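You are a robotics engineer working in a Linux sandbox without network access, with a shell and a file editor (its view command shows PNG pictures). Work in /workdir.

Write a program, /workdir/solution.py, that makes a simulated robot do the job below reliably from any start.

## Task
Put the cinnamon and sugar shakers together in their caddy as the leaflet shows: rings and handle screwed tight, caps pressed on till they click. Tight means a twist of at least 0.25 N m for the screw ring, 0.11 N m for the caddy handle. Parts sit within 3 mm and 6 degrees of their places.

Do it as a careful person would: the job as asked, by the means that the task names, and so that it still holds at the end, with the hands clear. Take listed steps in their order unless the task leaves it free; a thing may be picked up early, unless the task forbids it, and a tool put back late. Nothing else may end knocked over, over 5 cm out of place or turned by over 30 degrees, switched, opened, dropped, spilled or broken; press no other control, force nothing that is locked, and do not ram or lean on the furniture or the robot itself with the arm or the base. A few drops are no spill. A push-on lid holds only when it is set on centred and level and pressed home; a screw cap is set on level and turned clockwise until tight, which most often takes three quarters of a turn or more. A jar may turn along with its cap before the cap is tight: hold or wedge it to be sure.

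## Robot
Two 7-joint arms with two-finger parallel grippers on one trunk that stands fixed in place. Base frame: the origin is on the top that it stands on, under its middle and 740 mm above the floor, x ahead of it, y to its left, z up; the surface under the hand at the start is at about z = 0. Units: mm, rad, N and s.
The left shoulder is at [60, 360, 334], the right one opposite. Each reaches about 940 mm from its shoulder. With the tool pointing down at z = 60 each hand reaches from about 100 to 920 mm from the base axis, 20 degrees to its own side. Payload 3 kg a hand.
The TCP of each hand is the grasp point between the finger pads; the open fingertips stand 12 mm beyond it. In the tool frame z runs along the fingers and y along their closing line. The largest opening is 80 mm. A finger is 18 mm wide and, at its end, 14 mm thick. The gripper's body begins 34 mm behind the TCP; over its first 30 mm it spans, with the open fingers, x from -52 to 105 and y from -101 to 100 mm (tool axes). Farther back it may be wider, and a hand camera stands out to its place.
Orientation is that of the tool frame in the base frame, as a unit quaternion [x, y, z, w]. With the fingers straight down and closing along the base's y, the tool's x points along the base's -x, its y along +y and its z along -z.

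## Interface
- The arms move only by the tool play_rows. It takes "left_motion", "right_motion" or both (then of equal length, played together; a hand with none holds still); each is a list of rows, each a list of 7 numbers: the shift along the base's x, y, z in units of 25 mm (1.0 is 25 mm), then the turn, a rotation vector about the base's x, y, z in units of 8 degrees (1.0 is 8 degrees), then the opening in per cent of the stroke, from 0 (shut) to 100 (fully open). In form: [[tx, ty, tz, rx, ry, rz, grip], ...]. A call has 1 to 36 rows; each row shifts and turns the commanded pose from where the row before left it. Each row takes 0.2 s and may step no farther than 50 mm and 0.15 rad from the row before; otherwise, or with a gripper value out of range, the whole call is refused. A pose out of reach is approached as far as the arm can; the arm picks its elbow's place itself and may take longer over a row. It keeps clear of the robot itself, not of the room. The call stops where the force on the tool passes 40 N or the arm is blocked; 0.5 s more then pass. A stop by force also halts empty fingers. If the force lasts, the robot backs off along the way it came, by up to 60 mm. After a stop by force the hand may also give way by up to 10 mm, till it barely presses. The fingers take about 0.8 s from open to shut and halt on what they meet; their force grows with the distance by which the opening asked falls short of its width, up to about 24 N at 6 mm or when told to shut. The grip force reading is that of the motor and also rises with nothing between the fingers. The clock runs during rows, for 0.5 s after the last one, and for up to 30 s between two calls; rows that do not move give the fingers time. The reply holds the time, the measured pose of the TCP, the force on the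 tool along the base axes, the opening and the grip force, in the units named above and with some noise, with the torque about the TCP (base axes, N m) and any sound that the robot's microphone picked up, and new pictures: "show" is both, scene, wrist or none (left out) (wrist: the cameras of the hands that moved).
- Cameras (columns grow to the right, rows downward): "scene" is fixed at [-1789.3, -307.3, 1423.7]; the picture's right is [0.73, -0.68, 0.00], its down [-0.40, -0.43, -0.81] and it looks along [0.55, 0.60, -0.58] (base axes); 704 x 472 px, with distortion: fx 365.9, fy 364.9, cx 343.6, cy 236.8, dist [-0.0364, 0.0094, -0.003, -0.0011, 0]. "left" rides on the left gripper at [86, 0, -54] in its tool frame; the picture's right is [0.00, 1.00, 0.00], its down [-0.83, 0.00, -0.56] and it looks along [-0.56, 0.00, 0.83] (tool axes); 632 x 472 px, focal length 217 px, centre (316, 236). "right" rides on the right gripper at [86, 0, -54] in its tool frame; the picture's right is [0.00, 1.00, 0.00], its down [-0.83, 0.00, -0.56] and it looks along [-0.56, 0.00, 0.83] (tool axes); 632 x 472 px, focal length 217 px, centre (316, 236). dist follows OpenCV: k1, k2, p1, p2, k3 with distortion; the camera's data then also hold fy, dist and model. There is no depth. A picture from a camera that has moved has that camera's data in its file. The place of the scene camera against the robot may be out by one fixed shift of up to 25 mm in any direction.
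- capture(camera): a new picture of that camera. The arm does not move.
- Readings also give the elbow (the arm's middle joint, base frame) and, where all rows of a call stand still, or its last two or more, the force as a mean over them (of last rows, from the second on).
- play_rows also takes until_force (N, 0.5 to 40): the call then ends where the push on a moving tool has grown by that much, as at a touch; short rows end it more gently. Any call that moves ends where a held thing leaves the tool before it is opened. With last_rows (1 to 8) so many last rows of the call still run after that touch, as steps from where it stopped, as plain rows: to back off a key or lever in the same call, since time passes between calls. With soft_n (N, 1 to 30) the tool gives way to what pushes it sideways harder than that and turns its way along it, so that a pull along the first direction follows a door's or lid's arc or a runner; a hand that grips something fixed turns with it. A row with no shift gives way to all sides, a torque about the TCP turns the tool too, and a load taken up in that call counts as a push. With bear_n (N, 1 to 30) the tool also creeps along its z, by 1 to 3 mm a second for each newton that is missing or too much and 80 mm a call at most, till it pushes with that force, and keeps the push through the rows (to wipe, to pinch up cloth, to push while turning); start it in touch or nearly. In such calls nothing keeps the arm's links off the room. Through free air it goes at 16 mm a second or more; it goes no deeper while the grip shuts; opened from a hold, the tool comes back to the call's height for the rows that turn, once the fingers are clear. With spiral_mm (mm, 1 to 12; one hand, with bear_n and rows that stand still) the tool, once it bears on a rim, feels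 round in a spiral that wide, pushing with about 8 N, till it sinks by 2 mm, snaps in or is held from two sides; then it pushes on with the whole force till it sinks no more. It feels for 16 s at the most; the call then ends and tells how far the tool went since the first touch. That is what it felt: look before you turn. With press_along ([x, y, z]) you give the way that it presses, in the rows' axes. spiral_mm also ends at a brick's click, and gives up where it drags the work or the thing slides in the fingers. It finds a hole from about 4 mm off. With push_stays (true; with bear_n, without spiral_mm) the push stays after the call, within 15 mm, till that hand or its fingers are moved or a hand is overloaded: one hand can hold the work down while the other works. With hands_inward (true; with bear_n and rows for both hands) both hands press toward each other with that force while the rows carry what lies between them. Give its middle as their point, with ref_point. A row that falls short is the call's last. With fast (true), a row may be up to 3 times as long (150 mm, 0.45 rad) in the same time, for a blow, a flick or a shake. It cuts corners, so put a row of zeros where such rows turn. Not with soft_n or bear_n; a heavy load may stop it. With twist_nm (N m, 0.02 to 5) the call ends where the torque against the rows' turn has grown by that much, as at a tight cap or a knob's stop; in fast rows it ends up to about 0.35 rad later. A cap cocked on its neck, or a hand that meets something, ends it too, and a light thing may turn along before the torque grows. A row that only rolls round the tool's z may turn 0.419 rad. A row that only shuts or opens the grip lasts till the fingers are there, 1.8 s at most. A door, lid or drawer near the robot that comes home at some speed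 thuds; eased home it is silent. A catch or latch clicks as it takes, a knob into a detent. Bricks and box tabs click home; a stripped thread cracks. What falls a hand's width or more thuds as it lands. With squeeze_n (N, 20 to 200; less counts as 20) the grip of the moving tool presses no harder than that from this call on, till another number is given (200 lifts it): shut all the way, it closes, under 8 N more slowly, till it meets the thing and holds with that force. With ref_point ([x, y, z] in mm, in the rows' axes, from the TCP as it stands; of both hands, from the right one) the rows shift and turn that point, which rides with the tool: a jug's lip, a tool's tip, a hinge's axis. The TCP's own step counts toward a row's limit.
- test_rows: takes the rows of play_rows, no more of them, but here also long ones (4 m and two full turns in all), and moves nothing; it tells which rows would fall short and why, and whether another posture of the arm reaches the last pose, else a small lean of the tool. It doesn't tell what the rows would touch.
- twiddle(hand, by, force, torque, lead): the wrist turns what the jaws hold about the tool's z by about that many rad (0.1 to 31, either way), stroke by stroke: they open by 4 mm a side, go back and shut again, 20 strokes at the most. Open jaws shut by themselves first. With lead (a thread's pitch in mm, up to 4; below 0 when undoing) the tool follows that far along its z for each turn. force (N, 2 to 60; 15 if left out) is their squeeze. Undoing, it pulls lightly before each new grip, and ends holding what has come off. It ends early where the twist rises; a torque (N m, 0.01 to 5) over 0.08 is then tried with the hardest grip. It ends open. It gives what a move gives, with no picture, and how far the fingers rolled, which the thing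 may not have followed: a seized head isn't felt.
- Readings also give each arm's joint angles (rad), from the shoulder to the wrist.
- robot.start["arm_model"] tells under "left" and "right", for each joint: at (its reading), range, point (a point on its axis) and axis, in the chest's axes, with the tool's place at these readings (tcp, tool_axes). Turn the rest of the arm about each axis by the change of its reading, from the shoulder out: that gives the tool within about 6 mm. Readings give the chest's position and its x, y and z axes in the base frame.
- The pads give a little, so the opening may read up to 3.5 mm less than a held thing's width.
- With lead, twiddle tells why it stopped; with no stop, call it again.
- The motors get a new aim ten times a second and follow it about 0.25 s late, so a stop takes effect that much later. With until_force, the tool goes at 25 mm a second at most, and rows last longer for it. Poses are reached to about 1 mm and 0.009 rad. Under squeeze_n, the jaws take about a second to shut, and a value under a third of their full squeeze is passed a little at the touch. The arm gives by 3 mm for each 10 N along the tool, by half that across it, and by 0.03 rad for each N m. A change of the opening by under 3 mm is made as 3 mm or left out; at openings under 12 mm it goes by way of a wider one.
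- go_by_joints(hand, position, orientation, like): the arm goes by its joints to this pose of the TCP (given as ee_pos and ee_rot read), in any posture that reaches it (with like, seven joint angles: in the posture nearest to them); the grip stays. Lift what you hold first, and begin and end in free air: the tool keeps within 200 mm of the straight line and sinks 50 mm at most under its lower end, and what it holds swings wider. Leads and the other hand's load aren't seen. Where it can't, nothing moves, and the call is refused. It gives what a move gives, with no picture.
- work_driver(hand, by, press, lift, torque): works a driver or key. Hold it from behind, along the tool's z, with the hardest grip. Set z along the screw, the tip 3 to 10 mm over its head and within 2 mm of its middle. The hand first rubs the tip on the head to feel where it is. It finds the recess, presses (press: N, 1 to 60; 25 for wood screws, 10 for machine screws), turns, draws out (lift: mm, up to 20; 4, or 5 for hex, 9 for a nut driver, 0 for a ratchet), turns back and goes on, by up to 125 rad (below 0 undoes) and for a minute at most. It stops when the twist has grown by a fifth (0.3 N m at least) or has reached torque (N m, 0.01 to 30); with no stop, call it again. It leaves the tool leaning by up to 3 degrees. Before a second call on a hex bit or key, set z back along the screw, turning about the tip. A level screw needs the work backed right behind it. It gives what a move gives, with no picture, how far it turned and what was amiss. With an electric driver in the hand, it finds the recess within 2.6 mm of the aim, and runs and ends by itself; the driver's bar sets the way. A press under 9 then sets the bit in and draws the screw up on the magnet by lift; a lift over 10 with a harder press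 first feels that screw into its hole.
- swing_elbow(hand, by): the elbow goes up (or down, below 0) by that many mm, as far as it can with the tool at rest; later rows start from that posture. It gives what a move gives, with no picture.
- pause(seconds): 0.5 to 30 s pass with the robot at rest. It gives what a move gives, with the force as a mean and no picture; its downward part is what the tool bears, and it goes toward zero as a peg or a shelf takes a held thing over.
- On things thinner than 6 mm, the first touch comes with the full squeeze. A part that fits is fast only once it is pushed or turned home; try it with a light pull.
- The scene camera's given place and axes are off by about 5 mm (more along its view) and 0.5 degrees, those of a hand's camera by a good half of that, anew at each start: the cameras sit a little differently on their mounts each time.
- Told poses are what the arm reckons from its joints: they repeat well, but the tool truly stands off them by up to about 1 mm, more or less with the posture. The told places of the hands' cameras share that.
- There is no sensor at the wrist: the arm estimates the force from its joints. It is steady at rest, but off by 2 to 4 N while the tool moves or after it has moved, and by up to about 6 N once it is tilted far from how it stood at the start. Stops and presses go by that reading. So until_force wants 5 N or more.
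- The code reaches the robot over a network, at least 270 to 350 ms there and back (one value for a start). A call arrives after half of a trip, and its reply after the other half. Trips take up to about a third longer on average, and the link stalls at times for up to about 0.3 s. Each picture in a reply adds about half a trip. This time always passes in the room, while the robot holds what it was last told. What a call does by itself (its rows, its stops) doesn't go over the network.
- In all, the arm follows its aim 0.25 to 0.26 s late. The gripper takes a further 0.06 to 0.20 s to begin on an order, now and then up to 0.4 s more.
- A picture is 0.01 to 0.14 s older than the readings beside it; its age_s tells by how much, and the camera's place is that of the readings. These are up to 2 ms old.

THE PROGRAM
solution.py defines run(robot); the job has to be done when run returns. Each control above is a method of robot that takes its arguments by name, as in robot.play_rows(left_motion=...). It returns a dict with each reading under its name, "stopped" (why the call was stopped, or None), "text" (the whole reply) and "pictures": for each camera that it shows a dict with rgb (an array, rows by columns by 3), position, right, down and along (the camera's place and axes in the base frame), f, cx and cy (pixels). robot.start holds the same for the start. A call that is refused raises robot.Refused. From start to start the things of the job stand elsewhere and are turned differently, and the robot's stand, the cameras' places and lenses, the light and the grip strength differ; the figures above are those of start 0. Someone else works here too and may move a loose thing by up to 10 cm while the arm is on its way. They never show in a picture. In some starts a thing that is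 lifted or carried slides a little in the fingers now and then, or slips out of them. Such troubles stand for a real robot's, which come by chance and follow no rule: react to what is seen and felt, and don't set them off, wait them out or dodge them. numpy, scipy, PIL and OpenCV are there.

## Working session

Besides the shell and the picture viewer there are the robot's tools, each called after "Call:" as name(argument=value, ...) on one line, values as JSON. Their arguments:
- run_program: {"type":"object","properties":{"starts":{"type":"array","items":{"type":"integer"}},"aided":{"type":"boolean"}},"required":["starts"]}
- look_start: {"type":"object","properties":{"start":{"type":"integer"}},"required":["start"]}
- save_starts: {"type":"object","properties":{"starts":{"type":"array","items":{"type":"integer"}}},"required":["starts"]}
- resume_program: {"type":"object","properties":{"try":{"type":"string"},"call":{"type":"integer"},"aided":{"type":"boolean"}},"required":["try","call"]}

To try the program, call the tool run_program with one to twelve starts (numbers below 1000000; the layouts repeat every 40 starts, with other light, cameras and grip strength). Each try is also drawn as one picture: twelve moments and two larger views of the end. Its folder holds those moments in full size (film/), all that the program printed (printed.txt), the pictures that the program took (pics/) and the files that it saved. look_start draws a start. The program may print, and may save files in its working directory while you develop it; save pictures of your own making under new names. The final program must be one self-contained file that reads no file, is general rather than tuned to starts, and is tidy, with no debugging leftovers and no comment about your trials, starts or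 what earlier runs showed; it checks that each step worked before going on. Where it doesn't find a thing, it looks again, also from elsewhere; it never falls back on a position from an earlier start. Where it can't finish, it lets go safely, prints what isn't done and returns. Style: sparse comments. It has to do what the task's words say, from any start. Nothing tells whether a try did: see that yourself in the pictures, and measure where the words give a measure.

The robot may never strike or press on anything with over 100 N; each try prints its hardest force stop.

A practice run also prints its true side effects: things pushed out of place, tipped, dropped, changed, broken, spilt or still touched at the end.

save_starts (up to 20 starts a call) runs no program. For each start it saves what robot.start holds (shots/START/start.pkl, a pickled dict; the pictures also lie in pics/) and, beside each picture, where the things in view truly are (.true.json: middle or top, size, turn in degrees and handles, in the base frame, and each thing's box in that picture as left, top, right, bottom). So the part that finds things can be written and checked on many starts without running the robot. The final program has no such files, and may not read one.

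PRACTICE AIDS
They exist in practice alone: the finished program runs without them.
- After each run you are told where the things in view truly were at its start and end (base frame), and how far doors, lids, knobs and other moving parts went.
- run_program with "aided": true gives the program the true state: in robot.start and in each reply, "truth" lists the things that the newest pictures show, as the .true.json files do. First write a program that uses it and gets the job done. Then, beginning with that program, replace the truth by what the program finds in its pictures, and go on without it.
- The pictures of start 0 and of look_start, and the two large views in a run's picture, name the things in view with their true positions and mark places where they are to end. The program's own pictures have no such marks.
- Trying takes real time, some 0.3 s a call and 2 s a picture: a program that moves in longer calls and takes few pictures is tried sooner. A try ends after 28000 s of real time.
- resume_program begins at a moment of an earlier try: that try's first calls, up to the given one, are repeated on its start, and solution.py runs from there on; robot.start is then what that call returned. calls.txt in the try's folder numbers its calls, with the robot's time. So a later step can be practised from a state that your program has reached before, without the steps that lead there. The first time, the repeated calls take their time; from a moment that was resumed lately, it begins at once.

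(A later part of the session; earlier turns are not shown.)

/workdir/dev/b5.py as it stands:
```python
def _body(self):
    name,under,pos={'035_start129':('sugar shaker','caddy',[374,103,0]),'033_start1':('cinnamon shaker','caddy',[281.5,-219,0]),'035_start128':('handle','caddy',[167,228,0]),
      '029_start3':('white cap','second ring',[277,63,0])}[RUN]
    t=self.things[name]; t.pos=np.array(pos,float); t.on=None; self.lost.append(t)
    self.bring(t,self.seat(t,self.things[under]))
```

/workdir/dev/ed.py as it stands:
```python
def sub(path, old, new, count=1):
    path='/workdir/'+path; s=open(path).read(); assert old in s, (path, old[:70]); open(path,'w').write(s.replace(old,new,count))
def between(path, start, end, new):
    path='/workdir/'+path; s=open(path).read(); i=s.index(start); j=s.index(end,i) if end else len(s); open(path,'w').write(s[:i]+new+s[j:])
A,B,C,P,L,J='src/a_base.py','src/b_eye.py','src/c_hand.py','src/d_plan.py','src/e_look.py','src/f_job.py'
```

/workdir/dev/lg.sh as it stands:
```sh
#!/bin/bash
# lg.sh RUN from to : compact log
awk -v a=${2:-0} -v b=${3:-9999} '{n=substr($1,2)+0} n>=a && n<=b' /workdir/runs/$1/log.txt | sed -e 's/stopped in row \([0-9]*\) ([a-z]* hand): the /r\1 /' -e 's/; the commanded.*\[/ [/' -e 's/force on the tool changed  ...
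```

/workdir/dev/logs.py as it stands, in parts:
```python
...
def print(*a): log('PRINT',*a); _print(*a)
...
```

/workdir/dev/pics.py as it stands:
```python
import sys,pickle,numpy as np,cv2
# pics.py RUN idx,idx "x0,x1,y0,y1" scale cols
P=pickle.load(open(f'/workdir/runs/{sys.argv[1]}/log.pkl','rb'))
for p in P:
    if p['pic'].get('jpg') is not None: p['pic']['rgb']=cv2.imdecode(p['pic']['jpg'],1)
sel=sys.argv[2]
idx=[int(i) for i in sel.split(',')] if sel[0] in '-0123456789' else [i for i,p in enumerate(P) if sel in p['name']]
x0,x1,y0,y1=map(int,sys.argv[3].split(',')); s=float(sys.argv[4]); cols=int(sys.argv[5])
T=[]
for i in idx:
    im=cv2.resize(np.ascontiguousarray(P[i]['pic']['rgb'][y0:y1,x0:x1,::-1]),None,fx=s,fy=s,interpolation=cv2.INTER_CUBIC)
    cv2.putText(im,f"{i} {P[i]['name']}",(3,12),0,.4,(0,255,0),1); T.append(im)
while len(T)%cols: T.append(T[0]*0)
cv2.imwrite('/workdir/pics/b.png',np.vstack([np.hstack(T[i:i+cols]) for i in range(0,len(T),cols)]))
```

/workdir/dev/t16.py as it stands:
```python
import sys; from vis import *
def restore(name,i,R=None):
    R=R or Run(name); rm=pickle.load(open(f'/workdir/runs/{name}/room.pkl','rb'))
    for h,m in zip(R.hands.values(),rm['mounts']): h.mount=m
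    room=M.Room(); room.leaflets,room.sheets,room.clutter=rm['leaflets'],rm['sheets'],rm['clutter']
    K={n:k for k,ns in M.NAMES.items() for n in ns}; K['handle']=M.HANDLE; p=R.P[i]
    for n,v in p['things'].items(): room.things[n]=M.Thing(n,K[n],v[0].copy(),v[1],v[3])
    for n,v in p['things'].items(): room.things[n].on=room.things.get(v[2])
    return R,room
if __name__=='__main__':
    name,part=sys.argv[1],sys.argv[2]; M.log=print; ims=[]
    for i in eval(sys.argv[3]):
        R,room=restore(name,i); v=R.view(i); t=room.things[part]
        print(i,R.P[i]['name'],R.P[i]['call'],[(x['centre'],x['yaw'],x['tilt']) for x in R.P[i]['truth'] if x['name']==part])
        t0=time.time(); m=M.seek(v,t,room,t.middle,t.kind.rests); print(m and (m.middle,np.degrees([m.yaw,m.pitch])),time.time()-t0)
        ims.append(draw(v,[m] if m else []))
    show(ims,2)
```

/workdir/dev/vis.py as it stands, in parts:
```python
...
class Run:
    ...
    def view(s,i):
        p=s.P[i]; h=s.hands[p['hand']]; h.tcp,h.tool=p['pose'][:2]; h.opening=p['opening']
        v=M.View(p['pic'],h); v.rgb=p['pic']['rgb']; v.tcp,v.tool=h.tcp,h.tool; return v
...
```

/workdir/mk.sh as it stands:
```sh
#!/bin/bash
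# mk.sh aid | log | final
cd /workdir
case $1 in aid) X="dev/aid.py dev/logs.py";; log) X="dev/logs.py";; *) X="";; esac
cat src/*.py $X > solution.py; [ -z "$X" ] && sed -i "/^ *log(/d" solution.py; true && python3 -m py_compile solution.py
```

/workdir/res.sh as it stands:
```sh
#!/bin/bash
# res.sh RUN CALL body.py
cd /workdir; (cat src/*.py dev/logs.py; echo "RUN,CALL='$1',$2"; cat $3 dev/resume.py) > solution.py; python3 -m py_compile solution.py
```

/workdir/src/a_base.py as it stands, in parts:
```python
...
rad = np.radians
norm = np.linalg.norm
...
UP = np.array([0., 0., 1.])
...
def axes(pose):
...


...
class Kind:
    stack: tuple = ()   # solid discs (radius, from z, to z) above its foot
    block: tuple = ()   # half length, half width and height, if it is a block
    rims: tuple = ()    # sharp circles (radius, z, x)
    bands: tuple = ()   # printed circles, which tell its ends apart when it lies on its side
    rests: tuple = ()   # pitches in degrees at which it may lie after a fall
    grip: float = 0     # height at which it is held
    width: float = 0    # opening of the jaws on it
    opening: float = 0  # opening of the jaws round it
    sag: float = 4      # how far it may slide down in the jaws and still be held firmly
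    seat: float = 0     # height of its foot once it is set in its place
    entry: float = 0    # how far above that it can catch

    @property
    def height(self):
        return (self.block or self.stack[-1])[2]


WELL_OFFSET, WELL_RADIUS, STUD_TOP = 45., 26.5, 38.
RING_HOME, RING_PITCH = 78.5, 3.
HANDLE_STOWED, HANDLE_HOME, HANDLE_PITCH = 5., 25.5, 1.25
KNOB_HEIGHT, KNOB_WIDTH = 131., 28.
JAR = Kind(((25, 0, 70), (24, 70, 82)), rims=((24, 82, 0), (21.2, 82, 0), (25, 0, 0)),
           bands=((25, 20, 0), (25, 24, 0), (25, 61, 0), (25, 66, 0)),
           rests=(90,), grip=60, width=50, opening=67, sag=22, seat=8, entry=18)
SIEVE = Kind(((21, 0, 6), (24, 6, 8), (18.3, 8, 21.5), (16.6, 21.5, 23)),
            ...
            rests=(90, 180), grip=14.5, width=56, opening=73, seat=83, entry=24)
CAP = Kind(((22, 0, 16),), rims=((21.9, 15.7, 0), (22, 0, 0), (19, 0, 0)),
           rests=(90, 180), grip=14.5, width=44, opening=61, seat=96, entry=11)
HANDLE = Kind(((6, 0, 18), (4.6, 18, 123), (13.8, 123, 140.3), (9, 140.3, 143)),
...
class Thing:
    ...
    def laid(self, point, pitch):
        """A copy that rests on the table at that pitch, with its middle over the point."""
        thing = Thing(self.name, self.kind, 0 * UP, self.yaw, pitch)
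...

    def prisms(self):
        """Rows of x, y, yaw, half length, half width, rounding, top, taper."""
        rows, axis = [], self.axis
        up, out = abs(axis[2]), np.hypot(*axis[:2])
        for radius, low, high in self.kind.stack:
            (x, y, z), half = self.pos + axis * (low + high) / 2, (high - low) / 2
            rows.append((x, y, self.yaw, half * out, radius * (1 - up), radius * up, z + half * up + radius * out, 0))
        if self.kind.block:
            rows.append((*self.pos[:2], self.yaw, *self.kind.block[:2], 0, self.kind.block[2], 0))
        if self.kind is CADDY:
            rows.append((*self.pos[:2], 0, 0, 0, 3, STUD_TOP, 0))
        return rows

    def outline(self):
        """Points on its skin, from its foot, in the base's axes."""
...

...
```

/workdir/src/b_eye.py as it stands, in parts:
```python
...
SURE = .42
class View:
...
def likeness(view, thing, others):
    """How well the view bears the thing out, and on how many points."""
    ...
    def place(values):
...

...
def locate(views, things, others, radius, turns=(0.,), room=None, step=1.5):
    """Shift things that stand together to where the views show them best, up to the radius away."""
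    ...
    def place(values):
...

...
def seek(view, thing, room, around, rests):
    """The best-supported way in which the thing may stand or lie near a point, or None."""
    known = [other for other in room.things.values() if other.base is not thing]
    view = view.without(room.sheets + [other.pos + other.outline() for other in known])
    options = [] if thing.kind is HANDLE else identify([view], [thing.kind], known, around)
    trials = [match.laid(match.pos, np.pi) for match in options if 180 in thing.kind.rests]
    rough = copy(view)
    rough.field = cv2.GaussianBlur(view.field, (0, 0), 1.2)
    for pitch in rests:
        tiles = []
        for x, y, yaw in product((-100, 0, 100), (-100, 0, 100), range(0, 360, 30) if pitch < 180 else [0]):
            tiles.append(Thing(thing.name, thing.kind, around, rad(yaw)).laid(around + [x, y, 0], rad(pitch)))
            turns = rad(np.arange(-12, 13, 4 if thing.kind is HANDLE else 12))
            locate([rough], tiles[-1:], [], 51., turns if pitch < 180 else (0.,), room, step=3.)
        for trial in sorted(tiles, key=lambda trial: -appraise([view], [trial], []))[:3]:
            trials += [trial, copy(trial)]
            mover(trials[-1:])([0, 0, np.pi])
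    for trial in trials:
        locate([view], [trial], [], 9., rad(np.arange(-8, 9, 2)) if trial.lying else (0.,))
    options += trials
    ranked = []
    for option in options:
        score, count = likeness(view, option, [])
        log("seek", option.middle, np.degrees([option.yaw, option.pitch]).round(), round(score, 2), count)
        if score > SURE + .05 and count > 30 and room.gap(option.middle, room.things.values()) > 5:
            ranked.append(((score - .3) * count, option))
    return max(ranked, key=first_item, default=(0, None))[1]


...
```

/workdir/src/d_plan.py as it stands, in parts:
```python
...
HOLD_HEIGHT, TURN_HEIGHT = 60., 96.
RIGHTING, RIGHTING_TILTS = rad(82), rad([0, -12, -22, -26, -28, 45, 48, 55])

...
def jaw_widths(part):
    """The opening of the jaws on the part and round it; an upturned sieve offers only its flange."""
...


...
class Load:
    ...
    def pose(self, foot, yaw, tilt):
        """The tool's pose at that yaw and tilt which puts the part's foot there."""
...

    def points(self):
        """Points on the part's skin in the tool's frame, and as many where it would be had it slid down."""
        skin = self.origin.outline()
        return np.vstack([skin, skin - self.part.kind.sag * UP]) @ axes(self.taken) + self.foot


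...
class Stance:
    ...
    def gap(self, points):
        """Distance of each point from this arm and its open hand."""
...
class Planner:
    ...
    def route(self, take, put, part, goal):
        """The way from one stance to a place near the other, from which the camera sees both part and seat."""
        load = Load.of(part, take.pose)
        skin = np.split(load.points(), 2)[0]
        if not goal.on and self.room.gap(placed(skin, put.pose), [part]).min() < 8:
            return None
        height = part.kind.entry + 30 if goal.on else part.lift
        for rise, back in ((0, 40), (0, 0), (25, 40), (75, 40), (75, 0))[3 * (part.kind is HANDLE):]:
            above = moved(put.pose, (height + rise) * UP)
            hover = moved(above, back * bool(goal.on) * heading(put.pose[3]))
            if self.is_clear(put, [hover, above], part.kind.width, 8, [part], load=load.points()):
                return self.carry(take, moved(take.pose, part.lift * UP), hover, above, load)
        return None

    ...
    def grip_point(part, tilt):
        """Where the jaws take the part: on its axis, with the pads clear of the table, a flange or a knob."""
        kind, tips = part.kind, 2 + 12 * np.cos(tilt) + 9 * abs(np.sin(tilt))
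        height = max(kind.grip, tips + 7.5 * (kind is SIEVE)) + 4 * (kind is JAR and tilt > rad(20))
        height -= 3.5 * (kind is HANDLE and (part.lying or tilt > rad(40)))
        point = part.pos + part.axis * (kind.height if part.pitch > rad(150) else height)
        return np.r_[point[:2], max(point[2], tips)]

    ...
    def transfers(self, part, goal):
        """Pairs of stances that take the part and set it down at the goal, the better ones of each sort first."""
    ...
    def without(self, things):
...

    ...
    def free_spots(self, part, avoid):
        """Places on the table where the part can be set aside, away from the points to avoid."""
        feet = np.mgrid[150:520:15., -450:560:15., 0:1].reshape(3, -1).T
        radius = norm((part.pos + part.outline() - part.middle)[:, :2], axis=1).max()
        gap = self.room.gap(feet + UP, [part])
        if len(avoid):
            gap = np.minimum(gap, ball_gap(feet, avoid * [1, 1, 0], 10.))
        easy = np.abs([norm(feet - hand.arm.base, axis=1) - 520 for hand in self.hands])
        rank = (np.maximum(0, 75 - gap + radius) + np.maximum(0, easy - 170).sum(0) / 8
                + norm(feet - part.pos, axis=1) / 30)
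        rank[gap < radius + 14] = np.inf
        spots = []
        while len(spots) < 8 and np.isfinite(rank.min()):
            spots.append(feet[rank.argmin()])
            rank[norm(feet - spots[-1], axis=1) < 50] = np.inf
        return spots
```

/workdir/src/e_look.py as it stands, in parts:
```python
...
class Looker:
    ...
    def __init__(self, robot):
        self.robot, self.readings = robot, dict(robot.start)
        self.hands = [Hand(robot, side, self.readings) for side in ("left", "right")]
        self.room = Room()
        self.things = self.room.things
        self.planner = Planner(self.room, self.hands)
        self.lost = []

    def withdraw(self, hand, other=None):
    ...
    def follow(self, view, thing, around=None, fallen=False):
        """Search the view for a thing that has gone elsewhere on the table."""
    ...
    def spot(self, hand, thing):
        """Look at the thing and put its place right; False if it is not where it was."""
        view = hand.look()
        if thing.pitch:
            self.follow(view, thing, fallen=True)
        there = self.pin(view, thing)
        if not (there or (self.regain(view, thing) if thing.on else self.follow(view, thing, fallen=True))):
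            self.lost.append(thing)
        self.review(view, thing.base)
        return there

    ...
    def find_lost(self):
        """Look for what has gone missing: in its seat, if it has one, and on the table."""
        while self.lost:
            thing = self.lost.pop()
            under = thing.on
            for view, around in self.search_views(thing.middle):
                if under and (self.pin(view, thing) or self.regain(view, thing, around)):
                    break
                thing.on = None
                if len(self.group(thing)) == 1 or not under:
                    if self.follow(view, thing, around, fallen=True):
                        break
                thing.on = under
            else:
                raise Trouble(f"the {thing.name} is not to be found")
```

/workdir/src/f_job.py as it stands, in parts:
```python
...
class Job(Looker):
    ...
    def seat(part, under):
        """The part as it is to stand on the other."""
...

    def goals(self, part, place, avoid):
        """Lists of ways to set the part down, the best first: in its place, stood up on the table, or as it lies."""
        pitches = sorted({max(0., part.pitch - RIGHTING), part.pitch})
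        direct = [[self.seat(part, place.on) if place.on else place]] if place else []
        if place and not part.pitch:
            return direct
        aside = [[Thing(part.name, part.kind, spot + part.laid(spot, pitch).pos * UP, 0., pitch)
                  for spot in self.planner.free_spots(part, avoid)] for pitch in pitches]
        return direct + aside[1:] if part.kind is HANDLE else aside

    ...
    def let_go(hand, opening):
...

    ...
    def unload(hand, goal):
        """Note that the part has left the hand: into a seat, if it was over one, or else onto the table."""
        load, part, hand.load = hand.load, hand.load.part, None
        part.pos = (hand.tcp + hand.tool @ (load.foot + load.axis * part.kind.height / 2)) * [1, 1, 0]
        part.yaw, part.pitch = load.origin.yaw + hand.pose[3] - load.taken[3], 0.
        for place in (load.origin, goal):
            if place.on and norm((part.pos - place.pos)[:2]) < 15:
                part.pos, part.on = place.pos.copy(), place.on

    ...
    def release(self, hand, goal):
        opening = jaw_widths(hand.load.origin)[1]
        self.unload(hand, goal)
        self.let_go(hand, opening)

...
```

```bash
cd /workdir && dev/lg.sh $(ls runs | tail -1) 0 200 130 | grep -v "seek\|pinpoint?\|TAKE_ST\|r[0-9]* touch" | head -60
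```

```text
[0] BRING white cap white cap
[0] OVERLOOK [277. 63. 8.]
[5] FOLLOW white cap [277. 63. 8.] 
[5] found [341.53 61.88 0. ] 0.61
[13] GRASP white cap left:[344. 58. 17.] y-232 t-26
[14] FOLLOW white cap 
[14] pinpoint white cap 0.73 [341.7 62.21 16. ]
[14] OFF white cap [342. 62. 0.] err [-0.3 0.2 16. ] tilt 180 dyaw 0
[17] DELIVER white cap left:[450. 90. 29.] y40 t56 white cap 
[24] touch [-0.17 -0.36 0.01]
[27] pinpoint white cap 0.31 [452.77 83.49 0. ]
[27] FOLLOW white cap 
[27] OFF white cap [453. 82. -10.] err [ 7.2 6.4 32. ] tilt 87 dyaw 0
[32] GRASP white cap left:[447. 78. 27.] y39 t45
[33] FOLLOW white cap 
[33] pinpoint white cap 0.48 [460.27 88.62 22. ]
[33] OFF white cap [453. 82. -10.] err [ 7.3 6.6 32. ] tilt 87 dyaw 0
[36] DELIVER white cap left:[439. 77. 27.] y50 t45 white cap 
[41] touch [ 0.08 -0.28 -0.33]
[44] pinpoint white cap 0.18 [443.31 77.81 0. ]
[44] FOLLOW white cap 
[44] OFF white cap [444. 82. -9.] err [ 5.4 5.8 31. ] tilt 90 dyaw 0
[52] GRASP white cap right:[438. 75. 22.] y49 t30
[53] FOLLOW white cap 
[53] pinpoint white cap 0.66 [438.7 75.88 22. ]
[53] OFF white cap [444. 82. -9.] err [-5.3 -6.1 31. ] tilt 90 dyaw 0
[61] GRASP white cap left:[449. 88. 27.] y50 t55
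[62] FOLLOW white cap 
[62] pinpoint white cap 0.64 [449.25 87.88 22. ]
[62] OFF white cap [444. 82. -9.] err [ 5.3 5.9 31. ] tilt 90 dyaw 0
[70] GRASP white cap right:[438. 75. 22.] y49 t30
[71] FOLLOW white cap 
[71] pinpoint white cap 0.67 [438.98 75.92 22. ]
[71] OFF white cap [444. 82. -9.] err [-5. -6.1 31. ] tilt 90 dyaw 0
[79] GRASP white cap left:[450. 88. 27.] y50 t55
[80] FOLLOW white cap 
[80] pinpoint white cap 0.64 [449.38 87.51 22. ]
[80] OFF white cap [444. 82. -9.] err [ 5.4 5.5 31. ] tilt 90 dyaw 0
[88] GRASP white cap right:[438. 75. 22.] y49 t30
[89] FOLLOW white cap 
[89] pinpoint white cap 0.68 [438.73 75.96 22. ]
[89] OFF white cap [444. 82. -9.] err [-5.3 -6. 31. ] tilt 90 dyaw 0
[97] GRASP white cap left:[449. 88. 27.] y50 t55
[98] FOLLOW white cap 
[98] pinpoint white cap 0.62 [449.33 87.98 22. ]
[98] OFF white cap [444. 82. -9.] err [ 5.3 6. 31. ] tilt 90 dyaw 0
[106] GRASP white cap right:[438. 75. 22.] y49 t30
[107] FOLLOW white cap 
[107] pinpoint white cap 0.7 [438.82 75.99 22. ]
[107] OFF white cap [444. 82. -9.] err [-5.2 -6. 31. ] tilt 90 dyaw 0
[115] GRASP white cap left:[449. 88. 27.] y50 t55
[116] FOLLOW white cap 
[116] pinpoint white cap 0.65 [449.15 87.81 22. ]
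[116] OFF white cap [444. 82. -9.] err [ 5.2 5.8 31. ] tilt 90 dyaw 0
[124] GRASP white cap right:[438. 75. 22.] y49 t30
[125] FOLLOW white cap 
[125] pinpoint white cap 0.66 [439. 75.86 22. ]
[125] OFF white cap [444. 82. -9.] err [-5. -6.1 31. ] tilt 90 dyaw 0
[133] GRASP white cap left:[450. 88. 27.] y50 t55
[134] FOLLOW white cap 
```

```bash
cd /workdir/dev && cat > t23.py <<'EOF'
from t16 import *
def pair(v,room,t):
    known=[o for o in room.things.values() if o is not t]; v=v.without(room.sheets+[o.pos+o.outline() for o in known]); o=[]
    for p in(0,np.pi):
        x=t.laid(t.middle,p); M.locate([v],[x],[],6.); o.append(M.likeness(v,x,[]))
    return o
res={}
for n in sys.argv[1:]:
    R0=Run(n)
    for i,p in enumerate(R0.P):
        if not p['name'].startswith('spot') or p['name'].split()[-1] not in('cap','ring','sieve'): continue
        R,room=restore(n,i,R0); t=room.things[p['name'][5:]]
        if t.on or t.lying: continue
        (a,n1),(b,n2)=pair(R.view(i),room,t)
        if max(a,b)>.45: res.setdefault(t.kind.width,[]).append(f'{a:.2f}/{n1} {b:.2f}/{n2}'+('F' if (b-.3)*n2>(a-.3)*n1 else ' ')+('*' if t.pitch else ''))
for k,v in res.items(): print(k,' | '.join(v))
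EOF
python3 t23.py 035_start120 035_start122 035_start124 035_start125 035_start127 040_start3; cd ..; python3 dev/pics.py 040_start3 1,2,3,5,6 200,440,130,330 2 3
```

```text
36 0.71/183 0.48/117  | 0.78/189 0.45/124  | 0.72/186 0.47/119  | 0.66/183 0.43/117  | 0.67/188 0.44/118  | 0.67/183 0.45/116  | 0.66/185 0.36/122  | 0.89/181 0.45/122  | 0.75/181 0.53/116  | 0.74/186 0.55/117 
56 0.64/122 0.33/123  | 0.70/123 0.41/123  | 0.74/119 0.46/119  | 0.74/123 0.42/123  | 0.60/123 0.43/123  | 0.78/119 0.47/121  | 0.58/122 0.28/123  | 0.62/122 0.39/123  | 0.89/96 0.45/96  | 0.87/123 0.48/123  | 0.87/123 0.49/123 
44 0.76/77 0.57/124  | 0.81/77 0.55/125  | 0.76/76 0.55/124  | 0.82/76 0.57/124  | 0.75/77 0.50/124  | 0.74/76 0.54/124  | 0.76/77 0.58/124  | 0.76/77 0.51/124  | 0.75/77 0.51/124  | 0.76/73 0.52/121  | 0.77/75 0.50/121  | 0.58/61 0.75/90F*
```

View /workdir/pics/b.png

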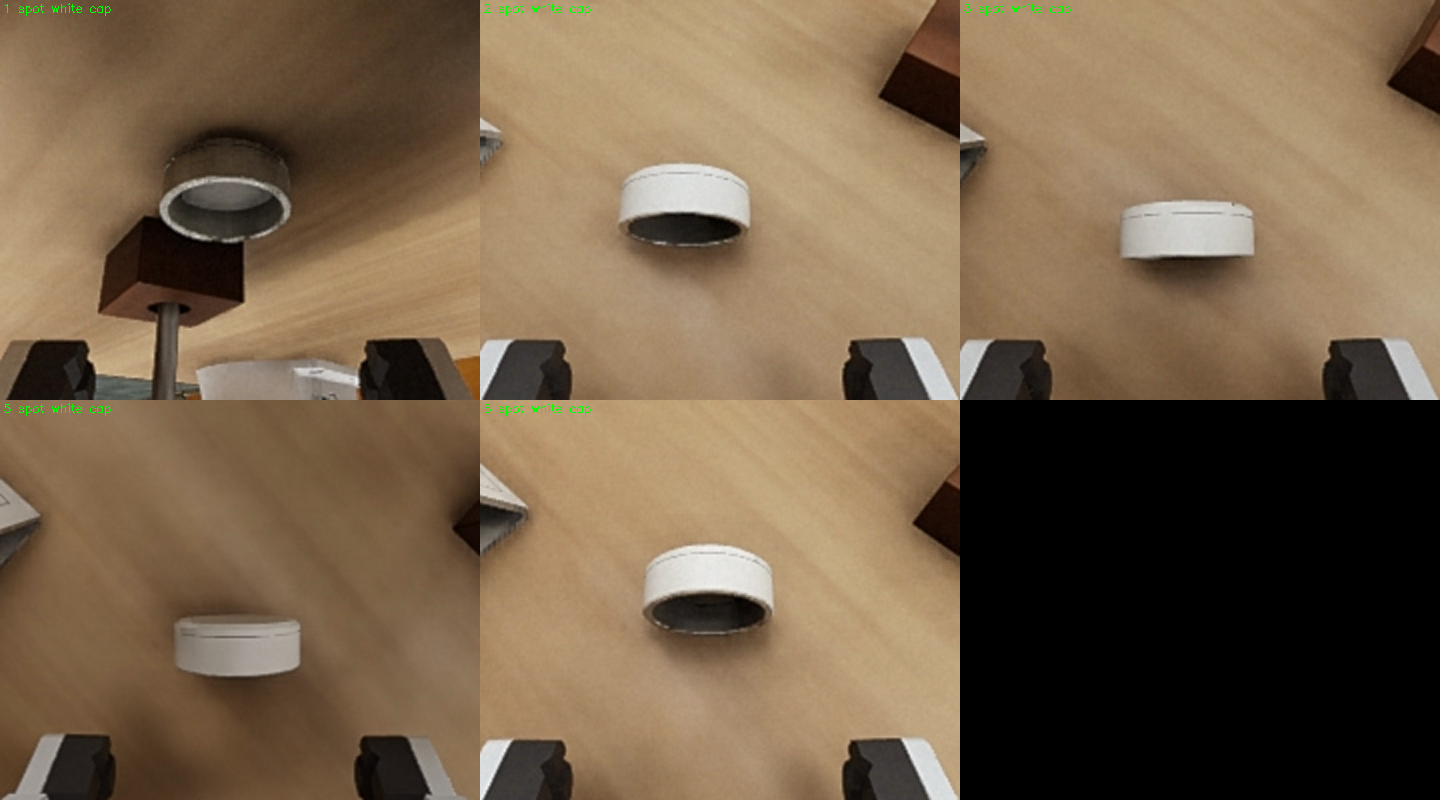

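```bash
cd /workdir/dev && cat > e32.py <<'EOF'
from ed import *
sub(A,"rims=((21.9, 15.7, 0), (22, 0, 0), (19, 0, 0)),\n","rims=((21.9, 15.7, 0), (22, 0, 0), (19, 0, 0)), bands=((22, 12.5, 0),),\n")
sub(A,"# printed circles, which","# finer circles, which")
sub(B,"((score - .3) * count, option)","((score - SURE) * count, option)")
sub(P,'''    def points(self):''','''    def landed(self, pose):
        """The part as it comes to rest on the table, if it is let go with the tool at that pose."""
        x, y, z = axes(pose) @ self.axis
        yaw = np.arctan2(y, x) if self.origin.pitch else self.origin.yaw + pose[3] - self.taken[3]
        pitch = min(rad([0, *self.part.kind.rests]), key=lambda rest: abs(rest - np.arctan2(np.hypot(x, y), z)))
        middle = pose[:3] + axes(pose) @ (self.foot + self.axis * self.part.kind.height / 2)
        return replace(self.part, yaw=yaw).laid(middle, pitch)

    def points(self):''')
sub(P,'''        height = part.kind.entry + 30''','''        landed = load.landed(put.pose)
        if landed.pitch and not any(self.without([part]).transfers(landed, landed.righted(landed.middle))):
            return None
        height = part.kind.entry + 30''')
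sub(A,'''    def prisms(self):''','''    def righted(self, point):
        """A copy over the point that is as near to upright as one turn of the wrist gets it."""
        return self.laid(point, max(0., self.pitch - RIGHTING))

    def prisms(self):''')
sub(A,"RING_HOME, RING_PITCH = 78.5, 3.\n","RING_HOME, RING_PITCH = 78.5, 3.\nRIGHTING = rad(82)\n")
sub(P,"RIGHTING, RIGHTING_TILTS = rad(82), rad(","RIGHTING_TILTS = rad(")
between(J,'        pitches = sorted(','        return direct + aside','''        direct = [[self.seat(part, place.on) if place.on else place]] if place else []
        if place and not part.pitch:
            return direct
        spots = self.planner.free_spots(part, avoid)
        aside = [[part.righted(spot) for spot in spots], [part.laid(spot, part.pitch) for spot in spots if part.pitch]]
''')
between(J,'        part.pos = (hand.tcp + hand.tool @ (load.foot','        for place in (load.origin','''        landed = load.landed(hand.pose)
        part.pos, part.yaw, part.pitch = landed.pos, landed.yaw, landed.pitch
''')
sub(J,"                part.pos, part.on = place.pos.copy(), place.on","                part.pos, part.pitch, part.on = place.pos.copy(), 0., place.on")
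sub(L,'''        if thing.pitch:
            self.follow(view, thing, fallen=True)
''','''        if thing in self.seen_from_afar:
            self.seen_from_afar.remove(thing)
            self.follow(view, thing, fallen=True)
''')
sub(L,"        self.lost = []\n","        self.lost, self.seen_from_afar = [], set()\n")
sub(L,'''                    if self.follow(view, thing, around, fallen=True):
                        break''','''                    if self.follow(view, thing, around, fallen=True):
                        self.seen_from_afar.add(thing)
                        break''')
sub(P,"+ norm(feet - part.pos, axis=1) / 30)","+ np.maximum(0, 150 - self.room.gap(feet + 140 * UP, [part])) / 6 + norm(feet - part.pos, axis=1) / 30)")
EOF
python3 e32.py; python3 t16.py 040_start3 "white cap" "[2,3,5,6]" | grep -v "^seek\|found"; grep -n "goal.pos" ../src/d_plan.py
```

```text
2 spot white cap 27 [([453.0, 82.0, 22.0], 127.0, 87)]
(array([453.9 ,  83.36,  22.  ]), array([218.68,  90.  ])) 2.118934154510498
3 spot white cap 33 [([453.0, 82.0, 22.0], 127.0, 87)]
(array([454.08,  83.51,  22.  ]), array([219.45,  90.  ])) 2.0147924423217773
5 spot white cap 53 [([444.0, 82.0, 22.0], 140.0, 90)]
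(array([443.94,  81.94,  22.  ]), array([49.55, 90.  ])) 2.055713176727295
6 spot white cap 62 [([444.0, 82.0, 22.0], 140.0, 90)]
(array([444.29,  82.19,  22.  ]), array([228.69,  90.  ])) 2.1010212898254395
265:        short, _, z, _, _ = Load.of(part, take.pose).pose(goal.pos * UP, 0., tilt)
266:        return self.stances(take.hand, np.r_[goal.pos[:2], z], [tilt], jaw_widths(part)[1],
```

```bash
cd /workdir/dev && cat > e33.py <<'EOF'
from ed import *
between(J,'        spots = self.planner.free_spots(part, avoid)','        return direct + aside','''        shapes = [part.righted(part.pos)] + [part] * bool(part.pitch)
        aside = [[replace(shape, pos=spot + shape.pos * UP) for spot in self.planner.free_spots(part, avoid)]
                 for shape in shapes]
''')
sub(L,'seen_from_afar','unsure',10)
sub(J,'''        opening = jaw_widths(hand.load.origin)[1]
        self.unload(hand, goal)
        self.let_go(hand, opening)''','''        part, opening = hand.load.part, jaw_widths(hand.load.origin)[1]
        self.unload(hand, goal)
        self.let_go(hand, opening)
        if part.kind.rests and not part.on and not part.pitch:
            self.unsure.add(part)''')
sub(A,"rests=(90,), grip=60","rests=(90, 180), grip=60")
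sub(P,"(kind.height if part.pitch > rad(150) else height)","(min(22, kind.height) if part.pitch > rad(150) else height)")
EOF
python3 e33.py; cd ..; sed -n '/def goals/,/def approach/p' src/f_job.py; ./res.sh 029_start3 389 dev/b5.py
```

```text
    def goals(self, part, place, avoid):
        """Lists of ways to set the part down, the best first: in its place, stood up on the table, or as it lies."""
        direct = [[self.seat(part, place.on) if place.on else place]] if place else []
        if place and not part.pitch:
            return direct
        shapes = [part.righted(part.pos)] + [part] * bool(part.pitch)
        aside = [[replace(shape, pos=spot + shape.pos * UP) for spot in self.planner.free_spots(part, avoid)]
                 for shape in shapes]
        return direct + aside[1:] if part.kind is HANDLE else aside

    def approach(self, part, choices, failed):
```

Call:
resume_program(try="029_start3", call=389, aided=true)

```text
start 3: the program ran to its end; ended at 957 s after 65 calls; force stops 0; side effects: none; picture: runs/041_start3/film.png
truly, at the start (base frame, mm): shaker caddy middle [323.0, -133.0, 19.0], turned -96.0 degrees; cinnamon shaker middle [241.0, -382.0, 41.0], turned 21.0 degrees; gold sieve middle [314.0, 44.0, 12.0], turned -63.0 degrees; sugar shaker middle [506.0, 127.0, 41.0], turned -11.0 degrees; silver sieve middle [334.0, -378.0, 12.0], turned -164.0 degrees; screw ring middle [216.0, -227.0, 7.0], turned -114.0 degrees; brown cap middle [230.0, -112.0, 8.0], turned 114.0 degrees; screw ring middle [141.0, 18.0, 7.0], turned -88.0 degrees; white cap middle [131.0, 237.0, 8.0], turned -106.0 degrees; caddy handle middle [323.0, 127.0, 77.0], turned 96.0 degrees; leaflet middle [592.0, -202.0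, 133.0], turned -83.0 degrees; handle holder middle [323.0, 127.0, 15.0], turned -84.0 degrees; candied cherry middle [373.0, -596.0, 14.0], turned 20.0 degrees; candied cherry middle [317.0, -599.0, 14.0], turned -1.0 degrees
truly, at the end (base frame, mm): shaker caddy middle [339.0, -120.0, 19.0], turned -99.0 degrees; cinnamon shaker middle [346.0, -76.0, 49.0], turned 116.0 degrees; sugar shaker middle [333.0, -164.0, 49.0], turned 132.0 degrees; screw ring middle [333.0, -164.0, 86.0], turned -115.0 degrees; brown cap middle [346.0, -76.0, 103.0], turned 128.0 degrees; screw ring middle [346.0, -76.0, 86.0], turned -77.0 degrees; white cap middle [332.0, -165.0, 104.0], turned 20.0 degrees; caddy handle middle [323.0, 127.0, 77.0], turned 96.0 degrees
The shakers stand assembled in their caddy.
```

```bash
cd /workdir && dev/lg.sh $(ls runs | tail -1) 0 200 130 | grep -v "seek\|pinpoint?\|TAKE_ST\|r[0-9]* touch" | head -50
```

```text
[0] BRING white cap white cap
[0] OVERLOOK [277. 63. 8.]
[5] FOLLOW white cap [277. 63. 8.] 
[5] found [342.02 61.89 0. ] 0.62
[13] GRASP white cap left:[345. 58. 17.] y-232 t-26
[14] FOLLOW white cap 
[14] pinpoint white cap 0.74 [341.49 61.97 16. ]
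[14] OFF white cap [342. 62. 0.] err [-0.5 -0. 16. ] tilt 180 dyaw 0
[17] DELIVER white cap left:[465. 195. 29.] y-102 t56 white cap 
[23] touch [ 0.26 -0.11 -0.21]
[26] pinpoint white cap 0.55 [459.35 191.75 22. ]
[26] OFF white cap [461. 200. -9.] err [-1.7 -8.3 31. ] tilt 90 dyaw 0
[31] GRASP white cap left:[462. 208. 27.] y79 t55
[32] pinpoint white cap 0.54 [458.39 193.1 22. ]
[32] OFF white cap [461. 200. -9.] err [-2.6 -6.9 31. ] tilt 90 dyaw 0
[35] DELIVER white cap left:[483. 180. 20.] y-173 t-27 white cap 
[41] touch [ 0.17 -0.39 -0.83]
[44] FOLLOW white cap 
[44] found [478.6 180.74 0. ] 0.57
[44] pinpoint white cap 0.55 [480.31 180.77 0. ]
[44] true white cap [479. 181. 0.] err [ 1.3 -0.2 0. ] tilt 0 dyaw 0
[49] GRASP white cap left:[480. 181. 14.] y-38 t0
[50] pinpoint white cap 0.8 [478.58 180.78 0. ]
[50] true white cap [479. 181. 0.] err [-0.4 -0.2 0. ] tilt 0 dyaw 0
[53] DELIVER white cap left:[ 333. -164. 110.] y-78 t0 white cap 
[56] load white cap 0.47 [0.04 0.42]
[56] pinpoint second ring 0.71 [ 331.83 -163.91 78.5 ]
[56] true white cap [ 343. -204. 136.] err [-0.4 -0.2 0.7] tilt 0 dyaw 0
[59] touch [ 0.44 -0.61 0.72]
[62] pinpoint white cap 0.65 [ 332.33 -164.5 96. ]
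[62] true white cap [ 332. -165. 96.] err [0.3 0.5 0. ] tilt 0 dyaw 0
[62] PRINT The shakers stand assembled in their caddy.
[65] cpu 34.160669586
```

```bash
cd /workdir && ./mk.sh log && cp -r src dev/src_041
```

```text
(no output)
```

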